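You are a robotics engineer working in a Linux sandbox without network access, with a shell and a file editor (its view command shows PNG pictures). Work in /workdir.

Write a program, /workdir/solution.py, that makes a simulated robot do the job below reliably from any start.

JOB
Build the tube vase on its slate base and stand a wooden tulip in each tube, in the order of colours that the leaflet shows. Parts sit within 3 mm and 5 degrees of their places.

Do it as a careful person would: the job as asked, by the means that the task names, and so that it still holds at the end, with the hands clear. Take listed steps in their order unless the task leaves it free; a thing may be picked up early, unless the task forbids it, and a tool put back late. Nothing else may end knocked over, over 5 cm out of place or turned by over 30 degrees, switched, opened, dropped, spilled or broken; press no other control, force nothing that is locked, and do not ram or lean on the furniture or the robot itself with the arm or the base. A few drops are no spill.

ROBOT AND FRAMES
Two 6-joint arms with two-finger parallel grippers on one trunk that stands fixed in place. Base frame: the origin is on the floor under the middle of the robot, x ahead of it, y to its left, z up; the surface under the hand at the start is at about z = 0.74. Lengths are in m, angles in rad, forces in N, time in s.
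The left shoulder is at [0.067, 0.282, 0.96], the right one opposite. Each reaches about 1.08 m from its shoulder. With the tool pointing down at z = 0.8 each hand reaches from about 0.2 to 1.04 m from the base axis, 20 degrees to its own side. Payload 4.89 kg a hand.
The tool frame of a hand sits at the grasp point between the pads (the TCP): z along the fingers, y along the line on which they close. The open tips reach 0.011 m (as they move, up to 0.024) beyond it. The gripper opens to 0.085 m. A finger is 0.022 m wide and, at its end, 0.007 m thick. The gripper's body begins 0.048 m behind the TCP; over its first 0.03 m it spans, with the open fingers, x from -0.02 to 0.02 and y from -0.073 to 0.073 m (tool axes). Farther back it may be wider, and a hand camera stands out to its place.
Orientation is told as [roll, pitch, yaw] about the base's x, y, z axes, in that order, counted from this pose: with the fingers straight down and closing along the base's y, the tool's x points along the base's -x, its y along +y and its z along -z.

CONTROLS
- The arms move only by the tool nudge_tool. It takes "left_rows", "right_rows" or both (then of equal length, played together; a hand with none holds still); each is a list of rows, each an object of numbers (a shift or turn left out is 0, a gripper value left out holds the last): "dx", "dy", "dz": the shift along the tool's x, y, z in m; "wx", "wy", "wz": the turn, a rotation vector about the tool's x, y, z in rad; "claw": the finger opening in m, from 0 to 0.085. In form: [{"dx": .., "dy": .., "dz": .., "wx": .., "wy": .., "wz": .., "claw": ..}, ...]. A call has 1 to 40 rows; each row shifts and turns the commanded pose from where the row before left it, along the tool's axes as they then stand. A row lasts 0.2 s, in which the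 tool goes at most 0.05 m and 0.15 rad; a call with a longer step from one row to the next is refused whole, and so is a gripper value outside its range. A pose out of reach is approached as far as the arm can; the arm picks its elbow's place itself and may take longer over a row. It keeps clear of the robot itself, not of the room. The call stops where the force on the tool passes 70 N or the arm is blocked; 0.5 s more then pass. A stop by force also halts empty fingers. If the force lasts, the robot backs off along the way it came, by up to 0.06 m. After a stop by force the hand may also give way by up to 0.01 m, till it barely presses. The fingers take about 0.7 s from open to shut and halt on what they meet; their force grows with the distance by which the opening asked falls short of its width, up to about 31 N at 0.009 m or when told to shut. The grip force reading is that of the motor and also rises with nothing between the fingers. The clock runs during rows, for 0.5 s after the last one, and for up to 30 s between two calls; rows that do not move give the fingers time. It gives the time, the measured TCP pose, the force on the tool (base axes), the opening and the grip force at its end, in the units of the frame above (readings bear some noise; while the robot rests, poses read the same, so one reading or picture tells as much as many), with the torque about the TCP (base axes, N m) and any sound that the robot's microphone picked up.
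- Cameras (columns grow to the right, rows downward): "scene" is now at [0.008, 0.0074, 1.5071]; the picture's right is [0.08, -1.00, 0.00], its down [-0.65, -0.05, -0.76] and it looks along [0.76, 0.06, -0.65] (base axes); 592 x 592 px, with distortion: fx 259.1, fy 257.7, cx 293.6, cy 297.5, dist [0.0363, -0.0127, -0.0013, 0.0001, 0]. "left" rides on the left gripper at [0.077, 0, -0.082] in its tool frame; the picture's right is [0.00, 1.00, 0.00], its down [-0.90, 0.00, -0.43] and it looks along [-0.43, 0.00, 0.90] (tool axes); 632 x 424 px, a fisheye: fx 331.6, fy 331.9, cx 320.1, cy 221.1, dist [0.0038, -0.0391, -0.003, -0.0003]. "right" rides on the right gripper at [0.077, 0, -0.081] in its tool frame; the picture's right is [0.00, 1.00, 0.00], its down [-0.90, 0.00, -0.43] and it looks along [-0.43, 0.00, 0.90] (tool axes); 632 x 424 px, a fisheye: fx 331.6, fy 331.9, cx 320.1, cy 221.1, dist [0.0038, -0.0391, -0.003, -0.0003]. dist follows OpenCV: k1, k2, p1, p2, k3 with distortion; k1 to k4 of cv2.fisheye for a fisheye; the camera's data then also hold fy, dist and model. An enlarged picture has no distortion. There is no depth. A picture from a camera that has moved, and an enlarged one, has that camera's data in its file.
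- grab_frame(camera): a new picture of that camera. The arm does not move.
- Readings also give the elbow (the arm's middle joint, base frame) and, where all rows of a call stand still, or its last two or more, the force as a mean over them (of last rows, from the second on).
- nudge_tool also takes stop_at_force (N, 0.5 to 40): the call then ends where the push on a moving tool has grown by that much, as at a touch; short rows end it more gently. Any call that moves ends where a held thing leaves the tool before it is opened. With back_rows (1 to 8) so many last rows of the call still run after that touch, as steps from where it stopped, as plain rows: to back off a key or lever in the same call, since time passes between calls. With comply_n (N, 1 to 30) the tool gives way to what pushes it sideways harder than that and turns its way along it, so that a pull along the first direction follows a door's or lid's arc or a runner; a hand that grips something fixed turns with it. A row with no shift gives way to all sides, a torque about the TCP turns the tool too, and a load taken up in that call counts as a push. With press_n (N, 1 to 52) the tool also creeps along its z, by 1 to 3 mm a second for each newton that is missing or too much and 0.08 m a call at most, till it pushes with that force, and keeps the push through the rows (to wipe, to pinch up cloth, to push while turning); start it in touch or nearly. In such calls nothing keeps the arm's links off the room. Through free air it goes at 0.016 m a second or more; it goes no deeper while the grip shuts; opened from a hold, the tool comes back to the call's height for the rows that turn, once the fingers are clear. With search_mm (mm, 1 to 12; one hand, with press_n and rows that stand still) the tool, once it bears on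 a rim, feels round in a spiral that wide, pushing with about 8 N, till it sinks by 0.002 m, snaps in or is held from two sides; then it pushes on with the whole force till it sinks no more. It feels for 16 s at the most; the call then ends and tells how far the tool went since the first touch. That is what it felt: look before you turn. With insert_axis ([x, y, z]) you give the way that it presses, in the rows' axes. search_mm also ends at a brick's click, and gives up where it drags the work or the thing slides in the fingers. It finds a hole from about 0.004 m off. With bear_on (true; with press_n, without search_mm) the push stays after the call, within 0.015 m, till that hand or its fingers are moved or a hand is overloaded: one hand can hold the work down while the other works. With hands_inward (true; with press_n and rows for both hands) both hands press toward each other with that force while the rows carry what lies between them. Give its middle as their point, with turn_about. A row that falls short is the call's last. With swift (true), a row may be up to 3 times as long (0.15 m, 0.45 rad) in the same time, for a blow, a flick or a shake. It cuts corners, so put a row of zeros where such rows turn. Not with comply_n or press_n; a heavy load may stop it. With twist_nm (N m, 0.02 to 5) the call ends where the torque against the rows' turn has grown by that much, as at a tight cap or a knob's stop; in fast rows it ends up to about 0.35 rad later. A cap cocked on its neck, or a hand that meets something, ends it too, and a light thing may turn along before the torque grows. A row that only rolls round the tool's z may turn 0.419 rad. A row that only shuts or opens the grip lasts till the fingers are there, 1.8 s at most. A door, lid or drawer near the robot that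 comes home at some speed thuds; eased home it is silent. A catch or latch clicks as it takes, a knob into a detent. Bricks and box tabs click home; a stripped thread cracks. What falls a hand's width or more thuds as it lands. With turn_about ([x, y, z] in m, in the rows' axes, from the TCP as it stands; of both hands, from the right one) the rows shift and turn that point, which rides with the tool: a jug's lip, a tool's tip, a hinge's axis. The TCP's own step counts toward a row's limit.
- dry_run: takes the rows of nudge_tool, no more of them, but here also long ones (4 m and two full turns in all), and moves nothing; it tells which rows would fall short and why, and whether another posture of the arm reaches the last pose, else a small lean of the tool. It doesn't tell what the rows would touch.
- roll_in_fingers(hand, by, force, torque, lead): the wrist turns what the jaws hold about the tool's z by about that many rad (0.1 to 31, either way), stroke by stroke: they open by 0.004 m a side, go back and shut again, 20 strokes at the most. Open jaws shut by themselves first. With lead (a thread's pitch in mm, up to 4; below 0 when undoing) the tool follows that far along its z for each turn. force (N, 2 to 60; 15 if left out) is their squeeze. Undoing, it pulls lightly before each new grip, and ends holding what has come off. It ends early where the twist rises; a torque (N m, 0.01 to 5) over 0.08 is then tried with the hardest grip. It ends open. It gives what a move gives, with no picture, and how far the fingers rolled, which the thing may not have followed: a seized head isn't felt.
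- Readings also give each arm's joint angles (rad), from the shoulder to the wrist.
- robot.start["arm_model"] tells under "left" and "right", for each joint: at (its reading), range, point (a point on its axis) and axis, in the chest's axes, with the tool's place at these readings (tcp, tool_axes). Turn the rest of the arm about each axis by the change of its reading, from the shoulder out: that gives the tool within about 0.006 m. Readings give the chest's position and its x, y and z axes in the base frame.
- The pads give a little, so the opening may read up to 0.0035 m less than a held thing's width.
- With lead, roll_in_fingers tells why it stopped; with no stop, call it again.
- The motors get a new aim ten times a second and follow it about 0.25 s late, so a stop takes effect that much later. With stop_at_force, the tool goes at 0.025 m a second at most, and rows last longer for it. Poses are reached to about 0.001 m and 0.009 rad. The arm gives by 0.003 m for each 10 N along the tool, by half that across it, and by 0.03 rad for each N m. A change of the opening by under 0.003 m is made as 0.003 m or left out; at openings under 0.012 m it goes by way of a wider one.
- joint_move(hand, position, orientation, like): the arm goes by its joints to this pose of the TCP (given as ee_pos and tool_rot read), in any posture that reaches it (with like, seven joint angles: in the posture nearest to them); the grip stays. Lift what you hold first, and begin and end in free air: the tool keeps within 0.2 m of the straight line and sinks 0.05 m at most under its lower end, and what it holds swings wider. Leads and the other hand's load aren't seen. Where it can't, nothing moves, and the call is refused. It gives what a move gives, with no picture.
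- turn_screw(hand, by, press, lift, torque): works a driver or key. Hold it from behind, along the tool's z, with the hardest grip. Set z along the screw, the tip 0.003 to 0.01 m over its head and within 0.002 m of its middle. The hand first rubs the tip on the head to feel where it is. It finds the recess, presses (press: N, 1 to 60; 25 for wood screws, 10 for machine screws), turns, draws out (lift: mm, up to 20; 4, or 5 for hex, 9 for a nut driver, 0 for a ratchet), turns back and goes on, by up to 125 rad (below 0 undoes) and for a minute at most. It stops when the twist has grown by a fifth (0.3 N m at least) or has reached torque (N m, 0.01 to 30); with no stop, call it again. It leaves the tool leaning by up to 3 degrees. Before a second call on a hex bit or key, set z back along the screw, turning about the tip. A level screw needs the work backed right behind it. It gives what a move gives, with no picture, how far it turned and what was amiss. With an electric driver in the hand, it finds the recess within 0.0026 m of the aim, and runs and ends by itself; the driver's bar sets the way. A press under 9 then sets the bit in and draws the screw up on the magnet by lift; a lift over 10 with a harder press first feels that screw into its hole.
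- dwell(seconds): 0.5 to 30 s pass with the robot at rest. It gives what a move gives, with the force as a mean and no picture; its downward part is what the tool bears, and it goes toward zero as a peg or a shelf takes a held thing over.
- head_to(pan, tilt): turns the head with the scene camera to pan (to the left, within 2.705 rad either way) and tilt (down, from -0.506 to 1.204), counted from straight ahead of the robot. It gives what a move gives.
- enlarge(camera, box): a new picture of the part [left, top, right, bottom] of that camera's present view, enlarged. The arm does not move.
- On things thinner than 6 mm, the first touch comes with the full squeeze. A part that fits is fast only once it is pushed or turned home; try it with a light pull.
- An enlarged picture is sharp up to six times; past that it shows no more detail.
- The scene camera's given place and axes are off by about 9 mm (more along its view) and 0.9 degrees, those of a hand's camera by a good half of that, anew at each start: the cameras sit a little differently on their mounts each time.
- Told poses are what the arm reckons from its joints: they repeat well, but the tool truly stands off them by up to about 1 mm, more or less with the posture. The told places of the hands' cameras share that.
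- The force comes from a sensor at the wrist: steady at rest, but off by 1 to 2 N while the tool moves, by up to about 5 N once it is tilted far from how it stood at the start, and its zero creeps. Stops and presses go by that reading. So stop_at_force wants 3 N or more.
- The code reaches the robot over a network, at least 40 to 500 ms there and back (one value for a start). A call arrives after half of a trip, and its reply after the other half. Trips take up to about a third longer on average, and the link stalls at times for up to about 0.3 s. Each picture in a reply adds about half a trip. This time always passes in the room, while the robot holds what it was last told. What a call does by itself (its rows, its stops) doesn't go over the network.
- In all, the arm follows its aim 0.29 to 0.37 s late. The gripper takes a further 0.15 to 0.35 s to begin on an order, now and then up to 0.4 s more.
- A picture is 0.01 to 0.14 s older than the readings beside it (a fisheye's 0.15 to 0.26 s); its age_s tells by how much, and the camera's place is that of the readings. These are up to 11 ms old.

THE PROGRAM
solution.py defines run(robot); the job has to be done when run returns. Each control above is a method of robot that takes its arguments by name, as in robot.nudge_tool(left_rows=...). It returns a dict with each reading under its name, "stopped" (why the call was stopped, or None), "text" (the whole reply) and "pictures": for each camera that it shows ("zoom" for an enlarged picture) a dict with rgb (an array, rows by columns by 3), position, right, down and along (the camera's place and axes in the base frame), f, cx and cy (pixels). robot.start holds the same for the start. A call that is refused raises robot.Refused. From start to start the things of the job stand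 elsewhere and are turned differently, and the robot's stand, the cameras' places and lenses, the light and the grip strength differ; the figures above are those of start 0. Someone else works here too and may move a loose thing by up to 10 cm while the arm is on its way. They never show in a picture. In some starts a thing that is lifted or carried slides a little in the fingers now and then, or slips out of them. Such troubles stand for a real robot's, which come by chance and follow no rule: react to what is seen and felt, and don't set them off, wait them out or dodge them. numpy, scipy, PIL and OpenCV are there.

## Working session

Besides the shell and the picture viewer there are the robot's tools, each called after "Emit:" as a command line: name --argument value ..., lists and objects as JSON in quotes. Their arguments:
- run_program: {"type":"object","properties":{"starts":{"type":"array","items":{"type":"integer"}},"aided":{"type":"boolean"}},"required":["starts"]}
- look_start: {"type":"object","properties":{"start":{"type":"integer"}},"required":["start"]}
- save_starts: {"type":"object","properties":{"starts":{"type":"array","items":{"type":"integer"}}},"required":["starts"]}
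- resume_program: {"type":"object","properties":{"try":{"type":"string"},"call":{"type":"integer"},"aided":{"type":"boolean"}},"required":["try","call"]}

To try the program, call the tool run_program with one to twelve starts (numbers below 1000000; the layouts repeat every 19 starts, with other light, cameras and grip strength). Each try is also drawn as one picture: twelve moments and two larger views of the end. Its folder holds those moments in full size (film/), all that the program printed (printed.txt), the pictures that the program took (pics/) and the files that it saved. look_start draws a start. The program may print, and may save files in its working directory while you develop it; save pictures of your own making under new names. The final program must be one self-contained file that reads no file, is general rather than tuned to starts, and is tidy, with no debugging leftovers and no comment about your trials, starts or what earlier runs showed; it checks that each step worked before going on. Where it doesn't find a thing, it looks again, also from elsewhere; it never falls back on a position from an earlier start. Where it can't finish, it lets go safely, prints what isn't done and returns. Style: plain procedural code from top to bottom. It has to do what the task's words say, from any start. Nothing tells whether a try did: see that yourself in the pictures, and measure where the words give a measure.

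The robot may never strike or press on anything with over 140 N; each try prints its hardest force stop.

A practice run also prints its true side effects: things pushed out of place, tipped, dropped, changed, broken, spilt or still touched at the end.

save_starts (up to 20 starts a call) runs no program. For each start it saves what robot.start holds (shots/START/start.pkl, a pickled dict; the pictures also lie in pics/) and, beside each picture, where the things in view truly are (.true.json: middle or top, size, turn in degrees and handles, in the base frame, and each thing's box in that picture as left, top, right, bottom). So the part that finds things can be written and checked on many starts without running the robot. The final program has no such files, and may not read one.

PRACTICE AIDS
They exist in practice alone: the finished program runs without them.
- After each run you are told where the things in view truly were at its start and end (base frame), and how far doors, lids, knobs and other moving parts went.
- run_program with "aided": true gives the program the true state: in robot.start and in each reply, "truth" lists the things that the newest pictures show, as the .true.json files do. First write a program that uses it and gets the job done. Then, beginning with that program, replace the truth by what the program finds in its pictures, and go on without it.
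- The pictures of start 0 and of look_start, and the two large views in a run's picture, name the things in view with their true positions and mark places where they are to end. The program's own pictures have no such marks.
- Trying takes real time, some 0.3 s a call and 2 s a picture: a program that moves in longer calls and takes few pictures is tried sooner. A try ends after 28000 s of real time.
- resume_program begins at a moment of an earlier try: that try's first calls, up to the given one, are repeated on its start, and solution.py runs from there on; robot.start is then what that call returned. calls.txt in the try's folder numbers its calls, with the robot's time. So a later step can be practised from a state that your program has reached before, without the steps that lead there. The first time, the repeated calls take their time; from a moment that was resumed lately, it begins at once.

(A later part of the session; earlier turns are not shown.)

```bash
cd /workdir; ls; ls dev dev/src dev/src_exp; wc -l dev/src/*; cat dev/build.sh dev/resume.sh dev/survey_only.sh
```

```text
__pycache__
dev
mont.py
pics
runs
shots
solution.py
src
src_exp
src_v1
src_v2
src_v3
src_v4
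src_v5
src_v6
start0
v
dev:
base0.py
build.sh
c1.py
c2.py
c3.py
c4.py
c5.py
c6.py
cal1.py
chk.py
chk2.py
craft.py
d1.py
d2.py
d3.py
d4.py
e1.py
e2.py
ed.py
ef.py
f1.py
f10.py
f2.py
f3.py
f4.py
f5.py
f6.py
f7.py
f8.py
f9.py
fin.py
final_a.py
final_b.py
g1.py
g2.py
g3.py
g4.py
g5.py
g6.py
g7.py
g8.py
h1.py
h2.py
lean.py
lg.sh
load.py
log.py
m1.py
m2.py
m3.py
m4.py
m5.py
meas1.py
mk1.py
mk2.py
p.npy
p1.py
p2.py
p3.py
p4.py
r1.py
r2.py
rec.py
resume.sh
s1.py
s2.py
sheet.py
shots.py
show.py
show2.py
show3.py
strip.py
survey_only.sh
t1.py
t10.py
t11.py
t12.py
t2.py
t3.py
t4.py
t5.py
t6.py
t7.py
t8.py
t9.py
toppled.pkl
truthstate.py
u1.py
u2.py
u3.py
v1.py
v2.py
why.py
x1.py
x2.py
x3.py
x4.py
x5.py
x6.py
x7.py
y1.py
y2.py
y3.py
zs.py
cd /workdir; cat src/*.py dev/log.py dev/rec.py > solution.py; python -c "import ast;ast.parse(open('/workdir/solution.py').read())"
# usage: resume.sh RUN CALL [extra.py]
cd /workdir; sh dev/build.sh; [ -n "$3" ] && cat $3 >> solution.py
python - "$1" "$2" <<'P'
import sys,base64
open('/workdir/solution.py','a').write('\nSNAP = %r\n'%base64.b64encode(open(f'/workdir/runs/{sys.argv[1]}/snap_{sys.argv[2]}.pkl','rb').read()).decode())
P
cd /workdir; (cat src/*.py dev/log.py; echo; echo "def build(): pass"; cat dev/rec.py) > solution.py; python -c "import ast;ast.parse(open('/workdir/solution.py').read())"ls: cannot access 'dev/src': No such file or directory
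ls: cannot access 'dev/src_exp': No such file or directory
wc: 'dev/src/*': No such file or directory
```

```bash
cd /workdir/dev; cat src/10_head.py src/40_motion.py
```

```text
cat: src/10_head.py: No such file or directory
cat: src/40_motion.py: No such file or directory
```

```bash
cd /workdir; cp -r src src_v7; wc -l src/* src_exp/*; cat src/10_head.py src/40_motion.py
```

```text
    80 src/10_head.py
   105 src/20_shapes.py
   294 src/30_vision.py
   288 src/40_motion.py
   142 src/50_survey.py
   132 src/55_finders.py
   176 src/57_seek.py
   197 src/58_stock.py
   212 src/60_plan.py
   290 src/70_handle.py
   208 src/80_run.py
    80 src_exp/10_head.py
   105 src_exp/20_shapes.py
   294 src_exp/30_vision.py
   288 src_exp/40_motion.py
   142 src_exp/50_survey.py
   131 src_exp/55_finders.py
   174 src_exp/57_seek.py
   197 src_exp/58_stock.py
   212 src_exp/60_plan.py
   291 src_exp/70_handle.py
    81 src_exp/75_upright.py
   206 src_exp/80_run.py
  4325 total
"""Builds the tube vase on its slate base and stands a tulip in each tube.

Poses are 4 x 4 matrices in the robot's base frame, lengths are in metres. Every part is
found by matching the edges of its shape to enlarged pictures; every move is checked against
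the arm's reach and against the parts found so far.
"""
import itertools

import cv2
import numpy as np
from scipy.optimize import least_squares, linear_sum_assignment
from scipy.spatial.transform import Rotation

HANDS = ("left", "right")
CAMERAS = ("scene", *HANDS)
OTHER = {"left": "right", "right": "left"}
SIDE = {"left": 1.0, "right": -1.0}
DOWN = np.diag([-1.0, 1.0, -1.0, 1.0])      # the tool's axes with the fingers straight down

state = {}      # the robot, its last readings, and all that is known of cameras and things


class Trouble(Exception):
    """A step did not work; the text says what was seen or felt."""


class Impasse(Exception):
    """The job cannot go on; the text says why."""


# ---------------------------------------------------------------------------------------------
# Frames
# ---------------------------------------------------------------------------------------------

def shift(x=0.0, y=0.0, z=0.0):
    pose = np.eye(4)
    pose[:3, 3] = x, y, z
    return pose


def turn(x=0.0, y=0.0, z=0.0):
    """The turn by the rotation vector (x, y, z)."""
    pose = np.eye(4)
    pose[:3, :3] = cv2.Rodrigues(np.array([x, y, z], float))[0]
    return pose


def step_of(twist):
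    return shift(*twist[:3]) @ turn(*twist[3:])


def twist_of(pose):
    return np.r_[pose[:3, 3], Rotation.from_matrix(pose[:3, :3]).as_rotvec()]


def inverse(pose):
    return np.linalg.inv(pose)


def apply(pose, points):
    return np.asarray(points) @ pose[:3, :3].T + pose[:3, 3]


def unit(vectors):
    return vectors / (np.linalg.norm(vectors, axis=-1, keepdims=True) + 1e-12)


def yaw_of(pose):
    return np.arctan2(pose[1, 0], pose[0, 0])


def apart(first, second):
    return np.linalg.norm(first[:3, 3] - second[:3, 3])


def leaning(heading, lean, spin=0.0):
    """Tool axes that point `lean` off straight down toward `heading`, spun about the fingers."""
    return turn(z=heading) @ turn(y=-lean) @ turn(z=spin - heading) @ DOWN


# ---------------------------------------------------------------------------------------------
# The arms: reach and clearance
# ---------------------------------------------------------------------------------------------

UPPER_ARM, FOREARM, WRIST_LINK, TOOL_LENGTH = 0.425, 0.392, 0.1, 0.242
UPPER_ARM_OFFSET, WRIST_OFFSET = 0.15, 0.1333       # inward from the plane of the forearm
MAX_SPAN = 0.807        # from the shoulder to the forearm's end, with the elbow still a little bent


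def tool_pose(hand):
    pose = shift(*state["readings"][hand + "_ee_pos"])
    pose[:3, :3] = Rotation.from_euler("xyz", state["readings"][hand + "_tool_rot"]).as_matrix()
    return pose @ DOWN


def finger_gap(hand):
    return state["readings"][hand + "_finger_gap"]


def finger_reach(gap):
    """How far the tips stand out beyond the tool's point; they swing forward as they close."""
    return np.sqrt(0.0575 ** 2 - (gap / 2 - 0.0057) ** 2) - 0.033


def pinch_of(hand):
    """The middle of where the pads bear on a part, in the tool's frame."""
    return shift(z=finger_reach(finger_gap(hand)) - 0.01)


def gripper_balls(gap):
    """The gripper and its camera as balls (x, y, z, radius) in the tool's frame, with some room added."""
    half, tips = gap / 2, finger_reach(gap)
    balls = [(0, 0, z, 0.048) for z in (-0.105, -0.14, -0.175, -0.21)] + [(0.083, 0, -0.093, 0.033), (0.055, 0, -0.11, 0.024)]
    for x, y in itertools.product((-1, 1), repeat=2):
        balls += [(x * 0.007, y * (half + 0.004), tips - z, 0.0048) for z in (0.004, 0.012, 0.02, 0.028, 0.035)]
        balls += [(x * 0.005, y * (half + 0.011), tips - 0.04, 0.014), (x * 0.005, y * (half + 0.021), tips - 0.054, 0.015),
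                  (x * 0.008, y * (half / 2 + 0.008), -0.06, 0.016), (x * 0.005, y * (0.05 + half / 4), -0.066, 0.019),
                  (x * 0.005, y * (0.046 + half / 4), -0.088, 0.021)]
    return np.array(balls)


def part_balls(kind):
    """A part's bulk as balls in its own frame."""
    balls = []
    for *middle, a, b, c, rounding in SHAPES[kind]["boxes"]:
        half = np.array([a + rounding, b + rounding, c])
        radius = half.min()
        axes = [np.linspace(radius - h, h - radius, 1 + int(np.ceil((h - radius) / 0.011 - 1e-6))) for h in half]
        balls += [(*(np.array(middle) + at), radius + 0.001) for at in itertools.product(*axes)]
    return np.array(balls)


def arm_balls(hand, poses):
    """For each tool pose, the arm as balls, and the strain of that posture: 0 is easy, 1 is at a limit."""
    shoulder, fingers = state["shoulder"][hand], poses[:, :3, 2]
    wrist = poses[:, :3, 3] - TOOL_LENGTH * fingers
    x, y, _ = (wrist - shoulder).T
    pan = np.arctan2(y, x) + SIDE[hand] * np.arcsin(np.minimum(1, WRIST_OFFSET / np.hypot(x, y)))
    across = np.c_[-np.sin(pan), np.cos(pan), np.zeros(len(pan))]
    link = unit(np.cross(fingers, across))
    bend = wrist - WRIST_LINK * link
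    end = bend + SIDE[hand] * WRIST_OFFSET * across
    span = np.linalg.norm(end - shoulder, axis=1, keepdims=True)
    toward = (end - shoulder) / span
    part = np.minimum((span ** 2 + UPPER_ARM ** 2 - FOREARM ** 2) / (2 * span), UPPER_ARM)
    elbow = shoulder + part * toward + np.sqrt(UPPER_ARM ** 2 - part ** 2) * np.cross(toward, across)
    roll = np.arccos(np.clip(-(poses[:, :3, 0] * link).sum(axis=1), -1, 1))
    strain = np.max([(span[:, 0] - 0.76) / (MAX_SPAN - 0.76), (0.36 - span[:, 0]) / 0.08, (roll - 2.0) / 0.7,
                     (np.abs((fingers * across).sum(axis=1)) - 0.7) / 0.2, (-link[:, 2] - 0.6) / 0.25, np.zeros(len(pan))], axis=0)
    centres = [wrist, wrist - 0.015 * fingers, (wrist + bend) / 2, bend - 0.015 * link, (bend + end) / 2, end + SIDE[hand] * 0.008 * across]
    centres += [end + k * (elbow - end) for k in (0.15, 0.3, 0.45, 0.6, 0.8, 1.0)]
    centres += [elbow + k * (shoulder - elbow) - SIDE[hand] * UPPER_ARM_OFFSET * across for k in (0.0, 0.2, 0.4)]
    return np.concatenate([np.stack(centres, axis=1), np.full((len(pan), len(centres), 1), 0.062)], axis=2), strain


def obstacles(ignore=(), arm=None, later=()):
    """The room, the things on the table and perhaps an arm (as it is, and with its tool at `later` poses), as boxes."""
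    table = state["table"] + state["keep over"]
    boxes = [(shift(1.1, -0.5, table - 0.2), np.array([0.65, 1.5, 0.2]), 0),
             (shift(0.5, state["left bound"] + 0.2, 1.0), np.array([1.5, 0.2, 1.0]), 0), *state["backdrop"]]
    for name, thing in state["things"].items():
        if name not in ignore and thing["pose"] is not None:
            sway = 0.005 if thing["kind"] == "tulip" and name in state["places"] else 0.0
            boxes += [(pose, half, rounding + sway * rounding / 0.016) for pose, half, rounding in placed_boxes(thing["kind"], thing["pose"])]
    for tool in [tool_pose(arm), *later] if arm else ():
        boxes += [(tool @ shift(0.015, 0, -0.1), np.array([0.115, 0.1, 0.15]), 0)]
        boxes += [(shift(*ball[:3]), np.array([0, 0, 0.08]), 0.085) for ball in arm_balls(arm, tool[None])[0][0]]
    return [np.array(column) for column in zip(*boxes)]


def gaps_to(centres, radii, boxes):
    """The gaps between balls and boxes, with the boxes along the first axis."""
    poses, halves, roundings = boxes
    outside = np.maximum(np.abs((centres.reshape(-1, 3) - poses[:, None, :3, 3]) @ poses[:, :3, :3]) - halves[:, None], 0)
    level = np.maximum(np.hypot(outside[..., 0], outside[..., 1]) - roundings[:, None], 0)
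    return np.hypot(level, outside[..., 2]).reshape(len(poses), *centres.shape[:-1]) - radii


def crowding(hand, poses, balls, boxes, room=0.015):
    """A cost for passing through these tool poses: infinite if one is out of reach or touches something."""
    poses = np.asarray(poses)
    arm, strain = arm_balls(hand, poses)
    if strain.max() > 1:
        return np.inf
    carried = balls[:, :3] @ poses[:, :3, :3].transpose(0, 2, 1) + poses[:, None, :3, 3]
    cost = strain.max() ** 2
    for centres, radii, space in ((carried, balls[:, 3], room), (arm[..., :3], arm[0, :, 3], 0.03)):
        middles = centres.mean(axis=1)
        spread = (np.linalg.norm(centres - middles[:, None], axis=2) + radii).max()
        near = gaps_to(middles, spread, boxes).min(axis=1) < space
        gaps = gaps_to(centres, radii, [column[near] for column in boxes]).min(axis=2)
        if (gaps < 0).any():
            return np.inf
        tight = np.maximum(0, 1 - gaps / space) ** 2
        cost += (tight.max(axis=1) + tight.mean(axis=1)).sum() / 2
    return cost


# ---------------------------------------------------------------------------------------------
# The arms: moves
# ---------------------------------------------------------------------------------------------

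def lean_and_spin(pose):
    fingers = pose[:3, 2]
    lean = unit(np.array([fingers[1], -fingers[0], 0.0])) * np.arccos(np.clip(-fingers[2], -1, 1))
    return lean, yaw_of(turn(*-lean) @ pose @ DOWN)


def between(start, goal, shares):
    """Poses along the straight way; the spin never goes round by the back, where the wrist has its stop."""
    shares = np.asarray(shares, float)[:, None]
    (lean_0, spin_0), (lean_1, spin_1) = lean_and_spin(start), lean_and_spin(goal)
    leans = Rotation.from_rotvec(lean_0 + shares * (lean_1 - lean_0))
    spins = Rotation.from_rotvec((spin_0 + shares * (spin_1 - spin_0)) * np.array([0, 0, 1]))
    poses = np.tile(np.eye(4), (len(shares), 1, 1))
    poses[:, :3, :3] = (leans * spins).as_matrix() @ DOWN[:3, :3]
    poses[:, :3, 3] = start[:3, 3] + shares * (goal[:3, 3] - start[:3, 3])
    return poses


def angle_between(start, goal):
    (lean_0, spin_0), (lean_1, spin_1) = lean_and_spin(start), lean_and_spin(goal)
    lean, spin = np.linalg.norm(lean_1 - lean_0), abs(spin_1 - spin_0)
    return np.sqrt(lean ** 2 + spin ** 2 + 1.5 * lean * spin)


def way_through(stops, spacing=0.015):
    """Closely spaced poses on the way through these stops."""
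    counts = [2 + int(max(apart(a, b), 0.15 * angle_between(a, b)) / spacing) for a, b in zip(stops, stops[1:])]
    return np.concatenate([between(a, b, np.linspace(0, 1, n)) for a, b, n in zip(stops, stops[1:], counts)])


def play(hand, poses, rest=1, gap=None, **options):
    """Sends the tool through these poses, a row for each. Gives True if no stop ended the move."""
    rows = []
    for before, after in zip([state["aim"][hand], *poses], poses):
        rows.append(dict(zip(("dx", "dy", "dz", "wx", "wy", "wz"), map(float, twist_of(inverse(before) @ after)))))
    rows += [{"dx": 0.0} for _ in range(rest)]
    if gap is not None:
        rows[0]["claw"] = float(gap)
    for first in range(0, len(rows), 40):
        state["readings"] = state["robot"].nudge_tool(**{hand + "_rows": rows[first:first + 40]}, **options)
        if state["readings"]["stopped"]:
            state["aim"][hand] = tool_pose(hand)
            return False
    if len(poses):
        state["aim"][hand] = poses[-1]
    return True


def miss_of(hand, goal):
    miss = twist_of(inverse(goal) @ tool_pose(hand))
    return np.linalg.norm(miss[:3]), np.linalg.norm(miss[3:])


def move(hand, stops, gap=None, pace=1.0):
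    """Moves through free air by straight lines, easing in and out of each stop. After a knock it only creeps."""
    poses = []
    for start, goal in zip([state["aim"][hand], *stops], stops):
        count = 1 + int(1.6 * max(apart(start, goal) / 0.048, angle_between(start, goal) / 0.14) / pace)
        times = np.arange(1, count + 1) / count
        poses += list(between(start, goal, times - 0.6 * np.sin(2 * np.pi * times) / (2 * np.pi)))
    if not play(hand, poses, gap=gap, **({"stop_at_force": 12} if state["knocked"] else {})):
        state["knocked"] |= any(word in state["readings"]["stopped"] for word in ("force", "block"))
        raise Trouble(f"the {hand} hand was stopped: {state['readings']['stopped']}")
    distance, angle = miss_of(hand, stops[-1])
    if distance > 0.003 or angle > 0.02:
        state["aim"][hand] = tool_pose(hand)
        log('astray', distance, angle)
    if distance > 0.015 or angle > 0.08:
        raise Trouble(f"the {hand} hand fell short of where it was sent")


def settle(hand, goal):
    """Moves a short way, and works off what the readings show to be left."""
    for attempt in range(4):
        move(hand, [goal], pace=0.6)
        distance, angle = miss_of(hand, goal)
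        if distance < 0.0004 and angle < 0.003:
            return
        if attempt < 3:
            state["aim"][hand] = tool_pose(hand)


def feel(hand, poses, force):
    """Creeps through these poses, and stops where it is pushed back by this force. Gives True if it got through."""
    return play(hand, poses, rest=0, stop_at_force=force)


def set_fingers(hand, gap):
    play(hand, [], rest=3, gap=gap)


def carried_balls(hand, gap=None):
    """The gripper's balls together with those of what it holds, which may have slid down in the fingers."""
    balls = gripper_balls(max(finger_gap(hand), gap or 0.0))
    if state["held"][hand]:
        name, hold = state["held"][hand]
        load = part_balls(state["things"][name]["kind"])
        balls = np.vstack([balls, *(np.c_[apply(hold @ shift(z=slide), load[:, :3]), load[:, 3]] for slide in (0.0, -0.02))])
    return balls


def route(hand, goal, gap=None):
    """The stops of the best free way to the goal: straight, or up, over and down. None if there is none."""
    start, balls, boxes = state["aim"][hand], carried_balls(hand, gap), obstacles(arm=OTHER[hand])
    ways = [[goal]]
    top = max(start[2, 3], goal[2, 3])
    for rise, pull_start, pull_goal in itertools.product((0.0, 0.04, 0.09, 0.15, 0.21), (0.0, 0.06, 0.14), (0.0, 0.06, 0.14)):
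        vias = []
        for pose, pull in ((start, pull_start), (goal, pull_goal)):
            inward = pull * unit(state["shoulder"][hand][:2] - pose[:2, 3])
            vias.append(shift(*inward, top + rise - pose[2, 3]) @ pose)
        ways.append([via for via, end in zip(vias, (start, goal)) if apart(via, end) > 0.001] + [goal])
    best, least = None, np.inf
    lengths = [sum(apart(a, b) + 0.03 for a, b in zip([start, *way], way)) for way in ways]
    for index in np.argsort(lengths):
        if 2 * lengths[index] >= least:
            break
        poses = way_through([start, *ways[index]], 0.02)
        away = np.linalg.norm(poses[:, :3, 3] - start[:3, 3], axis=1) > 0.012
        away[-1] = True
        cost = 2 * lengths[index] + crowding(hand, poses[away], balls, boxes, room=0.03)
        if cost < least:
            best, least = ways[index], cost
    return best


def travel(hand, goal, gap=None):
    stops = route(hand, goal, gap)
    if stops is None:
        raise Trouble(f"the {hand} hand has no free way to {np.round(goal[:3, 3], 3)}")
    move(hand, stops, gap, 0.8 if state["held"][hand] else 1.0)


def lookout(hand):
    """The pose in which a hand overlooks the table and hides none of it from the scene camera."""
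    place, heading, lean = {"left": ((0.38, -0.13, 0.5), -0.3, 0.3), "right": ((0.36, -0.08, 0.36), 0.7, 0.55)}[hand]
    return shift(*np.add((*state["shoulder"][hand][:2], state["table"]), place)) @ leaning(heading, lean, heading)


def park(hand):
    """Takes the hand back to its lookout, after the other hand if that is in the way."""
    if apart(lookout(hand), state["aim"][hand]) > 0.01:
        for mover in (hand,) if route(hand, lookout(hand), 0.085) else (OTHER[hand], hand):
            travel(mover, lookout(mover), None if state["held"][mover] else 0.085)


def looking(hand, target, distance, axes, aside=0.0):
    """The tool's pose, with these axes, in which the hand's camera sees a place from this far, ahead or aside."""
    seen = state["mount"][hand][:3, 3] + distance * unit(np.array([-0.2, aside, 1.0]))
    return shift(*target - axes[:3, :3] @ seen) @ axes


def view(hand, target, distance, heading=0.0, lean=0.0, spin=0.0):
    """Brings the hand's camera to look at a place, leaning further outward where the reach asks for it."""
    outward = unit(np.asarray(target[:2]) - state["shoulder"][hand][:2])
    for extra, farther in itertools.product((0.0, 0.15, 0.3, 0.45, 0.6, 0.8), (0.0, 0.05)):
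        x, y = lean * np.array([np.cos(heading), np.sin(heading)]) + extra * outward
        pose = looking(hand, target, distance + farther, leaning(np.arctan2(y, x), np.hypot(x, y), spin))
        if crowding(hand, [pose], gripper_balls(0.085), obstacles(arm=OTHER[hand])) < 0.9:
            stops = route(hand, pose, 0.085)
            if stops is not None:
                move(hand, stops, 0.085)
                return True
    return False
```

```bash
cd /workdir; cat src/70_handle.py
```

```text
# ---------------------------------------------------------------------------------------------
# Taking a part and fitting it
# ---------------------------------------------------------------------------------------------

def seat_of(place):
    return pose_of("slate") @ place


def check_grip(hand, name, width):
    if not width - 0.0045 < finger_gap(hand) < width + 0.0035:
        raise Trouble(f"the fingers are {1000 * finger_gap(hand):.0f} mm apart, and the {name} is {1000 * width:.0f} mm across")


def lift_clear(hand):
    """Goes up till the fingers and their load are free of everything, and inward where the reach asks for it."""
    start, balls, boxes = state["aim"][hand], carried_balls(hand), obstacles()
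    inward = unit(state["shoulder"][hand][:2] - start[:2, 3])
    for pull, height in itertools.product((0.0, 0.02, 0.06), np.arange(CARRY, 0.2, 0.015)):
        goal = shift(*pull * inward, height) @ start
        if crowding(hand, [goal], balls, boxes) < np.inf:
            return move(hand, [goal], pace=0.4)


def pick(name, hand, held_at, stand_off):
    kind, opening = kind_of(name), opening_for(kind_of(name), held_at)
    state["tried"].append(pose_of(name) @ held_at)
    park(OTHER[hand])
    travel(hand, stand_off, opening)
    for reach in (0.012, 0.004):
        if not (spot([hand], name, reach) or spot(CAMERAS, name, reach)):
            raise Trouble(f"the {name} is no longer where it was")
        tool = pose_of(name) @ held_at
        settle(hand, raised(tool, CLEAR))
    feel(hand, [raised(tool, height) for height in (0.025, 0.02, 0.015, 0.011, 0.008, 0.005, 0.003, 0.0015, 0.0)], 6)
    log('down', (tool_pose(hand) - tool)[:3, 3] * 1000, bool(state["readings"]["stopped"]))
    if state["readings"]["stopped"] and apart(tool_pose(hand), tool) > 0.003:
        raise Trouble(f"the fingers met something on their way down to the {name}")
    set_fingers(hand, 0.0)
    log('gap', finger_gap(hand), state["readings"][hand + "_grip_force"], state["readings"][hand + "_wrist_force"])
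    try:
        check_grip(hand, name, width_of(kind, held_at))
    except Trouble:
        set_fingers(hand, opening)
        raise
    slip = twist_of(inverse(tool_pose(hand)) @ tool)
    state["held"][hand] = (name, step_of(slip * (1, 0, 1, 0, 1, 0)) @ inverse(held_at))
    state["taken from"][name] = (pose_of(name), tool)
    note(name, kind, None)
    lift_clear(hand)
    measure_hold(hand)
    if kind == "tube" and lowest_tip(kind, inverse(state["held"][hand][1])) > TUBE_LENGTH - 0.009:
        put_down(hand)
        raise Trouble(f"the {name} had slid down to the very tips of the fingers")


def held_pose(hand):
    return tool_pose(hand) @ state["held"][hand][1]


def cover_of_vase(hand):
    kind = kind_of(state["held"][hand][0])
    return all_but("slate", *state["places"]) + ([] if kind == "tube" else placed_boxes(kind, held_pose(hand)))


def watch(hand, later):
    """Brings the free hand's camera to see the held part from the side, where its sliding shows best."""
    free, kind, part = OTHER[hand], kind_of(state["held"][hand][0]), held_pose(hand)
    points = apply(part, part_balls(kind)[:, :3])
    points = np.vstack([points, np.tile(raised(part, -0.04)[:3, 3], (len(points) // 2, 1))])
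    target, cover, options = points.mean(axis=0), covering_boxes(free, [hand]) + all_but("slate", *state["places"]), []
    for heading, lean, spin in itertools.product(np.arange(-2.1, 2.2, 0.3), (0.15, 0.4, 0.7, 1.0), (0.0, 1.0)):
        for distance, aside in itertools.product((0.26, 0.33, 0.43), (0.0, -0.35, 0.35)):
            pose = looking(free, target, distance, leaning(heading, lean, spin * heading), aside)
            eye = (pose @ state["mount"][free])[:3, 3]
            slant = 1 - abs(unit(target - eye) @ tool_pose(hand)[:3, 1])
            options.append((3 * slant + 2 * distance + 0.2 * abs(aside) + 0.5 * apart(pose, tool_pose(free)), eye, pose))
    boxes, balls, best, least = obstacles(arm=hand, later=later), gripper_balls(0.085), None, np.inf
    for cost, eye, pose in sorted(options, key=lambda option: option[0]):
        if cost < least:
            cost += crowding(free, [pose], balls, boxes, room=0.04)
        if cost < least:
            cost += 4 * hidden(eye, points, cover).mean()
        if cost < least and route(free, pose, 0.085) is not None:
            best, least = pose, cost
    log('watch', least, best is not None and best[:3, 3], best is not None and lean_and_spin(best))
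    if best is not None and apart(best, state["aim"][free]) > 0.03:
        travel(free, best, 0.085)


def measure_vase(hand, seat, camera):
    """Looks where the vase stands, just before this hand adds to it."""
    guess, kind, cover = pose_of("slate"), kind_of(state["held"][hand][0]), cover_of_vase(hand)
    pictures = close_ups("vase", guess, [camera])
    if kind in ("upright", "tube"):
        pictures.append(photograph(camera, patch(seat[:3, 3], 0.055, 0.06, ENTRIES[kind][0])))
    pivot = shift(*seat[:2, 3], guess[2, 3]) @ turn(z=yaw_of(guess))
    pose = search(pictures, "vase", guess, pivot, (0.006, 0.006, 0, 0, 0, 0.02), 0.001, cover)
    pose, _, _ = refine(pictures, "vase", pose, pivot, np.array([0.005, 0.005, 0.0001, 0.0002, 0.0002, 0.02]), cover)
    log('vase', twist_of(inverse(pivot) @ pose @ inverse(guess) @ pivot) * 1000, truth_error("slate", pose))
    if not is_there(pictures, "vase", pose, cover):
        raise Trouble("the vase no longer stands as it did")
    set_slate(pose)


def side_view(hand, seat):
    """The free hand's picture of the held part and its seat, set straight by the vase that it shows."""
    kind, slate = kind_of(state["held"][hand][0]), pose_of("slate")
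    picture = photograph(OTHER[hand], np.vstack([corners_of(kind, held_pose(hand), 0.025), patch(seat[:3, 3], 0.05, 0.06, -0.02)]))
    pose, share, _ = refine([picture], "vase", slate, seat, np.array([0.001, 0.001, 0.001, 0.0002, 0.0002, 0.001]), cover_of_vase(hand))
    log('  side', (pose @ inverse(slate) @ seat - seat)[:3, 3] * 1000, share)
    if share > 0.35:
        picture["told"] = slate @ inverse(pose) @ picture["told"]
    return picture


def find_hold(hand):
    """Seeks a part that has swung or slid far in the fingers, and notes how it lies there if it is found."""
    name, hold = state["held"][hand]
    kind, tool = kind_of(name), tool_pose(hand)
    pivot = tool @ pinch_of(hand) @ turn(y=np.arctan2(*hold[[0, 2], long_axis(kind)]))
    pictures = [unexplained(photograph(camera, around(pivot[:3, 3], 0.18))) for camera in CAMERAS]
    body = np.array([ball for ball in gripper_balls(finger_gap(hand)) if ball[2] < -0.05 and ball[0] < 0.05])
    fits = [(-1.0, tool @ hold)]
    for swung in [pivot @ turn(y=swing) for swing in np.arange(-1.8, 1.9, 0.3)]:
        guess = swung @ inverse(pivot) @ tool @ hold
        score, pose = fit_freely(pictures, kind, search(pictures, kind, guess, swung, (0.012, 0, 0.11, 0, 0.16, 0), 0.003, all_but()))
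        inside = apply(inverse(tool) @ pose, part_balls(kind)[:, None, :3])
        past_body = kind == "tulip" and (inverse(tool) @ pose)[0, 2] * hold[0, 2] < 0
        if not past_body and (np.linalg.norm(inside - body[:, :3], axis=2) > 0.7 * body[:, 3]).all():
            fits.append((score, pose))
    _, pose = max(fits, key=lambda fit: fit[0])
    log('far hold', twist_of(inverse(pivot) @ pose @ inverse(tool @ hold) @ pivot) * 1000, [round(fit[0], 2) for fit in fits], truth_error(kind, pose))
    if is_there(pictures, kind, pose, all_but()):
        state["held"][hand] = (name, inverse(tool) @ pose)


def measure_hold(hand, seat=None):
    """Looks at how the part now lies in the fingers, in which it may have slid and turned."""
    name, hold = state["held"][hand]
    kind, tool, cover = kind_of(name), tool_pose(hand), all_but(name)
    guess = tool @ hold
    check_grip(hand, name, width_of(kind, inverse(hold)))
    pictures = close_ups(kind, guess, CAMERAS if seat is None else [hand], 0.025) + ([] if seat is None else [side_view(hand, seat)])
    pivot = shift(*(tool @ pinch_of(hand))[:3, 3]) @ turn(z=yaw_of(tool @ turn(z=np.pi / 2)) - np.pi / 2)
    fits = []
    for ranges, favour in (((0.002, 0, 0.002, 0, 0.02, 0), 1.15), ((0.01, 0, 0.006 if "rail" in kind else 0.028, 0, 0.3, 0), 1.0)):
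        pose = search(pictures, kind, guess, pivot, ranges, 0.001, cover)
        pose, _, _ = refine(pictures, kind, pose, pivot, np.array([0.002, 0.001, 0.002, 0.003, 0.02, 0.003]), cover)
        possible = seat is None or pose[2, 3] > seat[2, 3] - 0.008
        fits.append((possible * favour * sum(likeness(picture, kind, pose, pose[None], 0.0007, cover)[0] for picture in pictures), pose))
    _, pose = max(fits, key=lambda fit: fit[0])
    log('hold', name, twist_of(inverse(pivot) @ pose @ inverse(guess) @ pivot) * 1000, [fit[0] for fit in fits], truth_error(kind, guess), truth_error(kind, pose))
    seen = is_there(pictures, kind, pose, cover)
    if seen:
        state["held"][hand] = (name, inverse(tool) @ pose)
    if not seen or np.linalg.norm(twist_of(inverse(guess) @ pose)[3:]) > 0.11:
        find_hold(hand)
        raise Trouble(f"the {name} does not lie in the fingers as it should")


def misfit(hand, seat):
    """How far the held part is beside its seat, how far it has yet to go down, and by what angle it leans."""
    kind, pose = kind_of(state["held"][hand][0]), inverse(seat) @ held_pose(hand)
    return np.hypot(*pose[:2, 3]), pose[2, 3] - last_height(kind, inverse(state["held"][hand][1])), np.arccos(min(1.0, pose[2, 2]))


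def lower(hand, seat):
    """Lowers the held part till it bears on something, slowly where it enters an opening."""
    kind, start = kind_of(state["held"][hand][0]), state["aim"][hand]
    top = height = (start @ state["held"][hand][1])[2, 3] - seat[2, 3]
    last, poses = last_height(kind, inverse(state["held"][hand][1])), []
    while height > (last if last > 0.002 else -0.004):
        near = min(abs(height - 0.001 - entry) for entry in (*ENTRIES[kind], last))
        height -= np.clip(near - 0.003, 0.001, 0.005)
        poses.append(raised(start, height - top))
    feel(hand, poses, PUSH[kind])
    log('lowered', (tool_pose(hand)[:2, 3] - start[:2, 3]) * 1000, np.array(misfit(hand, seat)) * 1000, state["readings"][hand + "_wrist_force"], bool(state["readings"]["stopped"]))


def feel_round(hand, kind):
    """Feels for the opening in a small spiral while the part bears on its rim."""
    before = tool_pose(hand)
    play(hand, [], rest=5, press_n=PUSH[kind], search_mm=3.0, insert_axis=[float(v) for v in -before[2, :3]])
    state["aim"][hand] = tool_pose(hand)
    log('searched', (tool_pose(hand) - before)[:3, 3] * 1000, state["readings"][hand + "_wrist_force"])


def over_seat(hand, place, spin, height):
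    """The tool's pose that puts the held part at this height over its opening."""
    name, hold = state["held"][hand]
    return raised(seat_of(place) @ spin @ inverse(hold), ENTRIES[kind_of(name)][0] + height)


def stand_up(hand, goal):
    """Turns a lying part upright, as high as the goal but well back from the vase, and looks how it is held then."""
    start = state["aim"][hand]
    inward = unit(state["shoulder"][hand][:2] - start[:2, 3])
    for pull, share in itertools.product((0.1, 0.05, 0.0), (1.0, 0.7)):
        via = shift(*share * (start - goal)[:2, 3] + pull * inward) @ goal
        if crowding(hand, [via], carried_balls(hand), obstacles(arm=OTHER[hand])) < 1 and route(hand, via):
            travel(hand, via)
            return measure_hold(hand)


def line_up(hand, place):
    """Brings the held part just over its opening. Gives the way out for the hand, from where it lets go."""
    name, hold = state["held"][hand]
    kind = kind_of(name)
    cost, spin, stand_off = best_place(hand, kind, inverse(hold), seat_of(place), obstacles())
    if cost == np.inf:
        raise Trouble(f"the {name} cannot be brought to its place as it is held")
    last = raised(seat_of(place) @ spin @ inverse(hold), last_height(kind, inverse(hold)))
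    log('place', cost, lean_and_spin(last))
    if held_pose(hand)[2, 2] < 0.7:
        stand_up(hand, over_seat(hand, place, spin, CARRY))
    if "rail" in kind:
        park(OTHER[hand])
        travel(hand, shift(*-0.09 * pose_of("slate")[:3, 0]) @ over_seat(hand, place, spin, CARRY))
        measure_vase(hand, seat_of(place), hand)
    travel(hand, over_seat(hand, place, spin, CARRY))
    watch(hand, [last, stand_off])
    measure_hold(hand, seat_of(place))
    move(hand, [over_seat(hand, place, spin, HOVER[kind])], pace=0.4)
    if "rail" not in kind:
        measure_vase(hand, seat_of(place), OTHER[hand] if kind == "tulip" else hand)
    measure_hold(hand, seat_of(place))
    settle(hand, over_seat(hand, place, spin, HOVER[kind] / 2))
    return inverse(last) @ stand_off


def insert(hand, seat):
    """Lowers the part that is lined up. Gives True once the cameras show it on its seat."""
    kind = kind_of(state["held"][hand][0])
    for attempt in range(3):
        lower(hand, seat)
        measure_hold(hand, seat)
        beside, left, lean = misfit(hand, seat)
        log('misfit', beside * 1000, left * 1000, lean)
        if max(beside, -left) > (0.007 if kind == "tulip" else 0.003) or lean > 0.045:
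            return False
        if left < (0.005 if kind == "tulip" else 0.002):
            return True
        if attempt < 2 and kind != "tulip":
            feel_round(hand, kind)
    return False


def is_seated(name, place):
    """Looks whether a part that has been let go sits on its seat. A tulip may lean, and shows only above its tube."""
    kind, seat, cover = kind_of(name), seat_of(place), all_but(name)
    pictures = close_ups(kind, seat, CAMERAS, 0.03 if kind == "tulip" else 0.015)
    pivot, beside, lean, tolerance = seat @ shift(*middle_of(kind, np.eye(4))), 0.002, 0.015, 0.001
    if kind == "tulip":
        cover.append((seat @ shift(z=TUBE_LENGTH / 2), np.array([0.02, 0.02, TUBE_LENGTH / 2]), 0))
        pivot, beside, lean, tolerance = seat @ shift(z=TUBE_LENGTH), 0.008, 0.11, 0.0014
    pose = search(pictures, kind, seat, pivot, (beside, beside, 0.007, lean, lean, 0), tolerance, cover)
    pose, _, _ = refine(pictures, kind, pose, pivot, np.array([0.001, 0.001, 0.003, 0.01, 0.01, 0.005]), cover)
    off = inverse(seat) @ pose
    log('seated', name, off[:3, 3] * 1000, np.degrees(np.arccos(min(1, off[2, 2]))), truth_error(kind, pose))
    seated = abs(off[2, 3]) < (0.008 if kind == "tulip" else 0.004) and is_there(pictures, kind, pose, cover)
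    if seated and kind == "tulip":
        state["colours"][name] = flower_colour(pictures[:1], pose)
    return seated


def set_seated(name, place):
    state["places"][name] = place
    set_slate(pose_of("slate"))


def assemble(hand, place):
    name = state["held"][hand][0]
    kind = kind_of(name)
    for _ in range(3):
        way_back = line_up(hand, place)
        if insert(hand, seat_of(place)):
            break
        lift_clear(hand)
    else:
        raise Trouble(f"the {name} does not go down to its seat")
    set_fingers(hand, opening_for(kind, inverse(state["held"][hand][1]), leaving=True))
    state["held"][hand] = None
    set_seated(name, place)
    tool = state["aim"][hand]
    move(hand, [raised(tool, 0.0 if kind == "tulip" else CLEAR), tool @ way_back], pace=0.5)
    if not is_seated(name, place):
        raise Trouble(f"the {name} has not stayed on its seat")
    state["knocked"] = False
```

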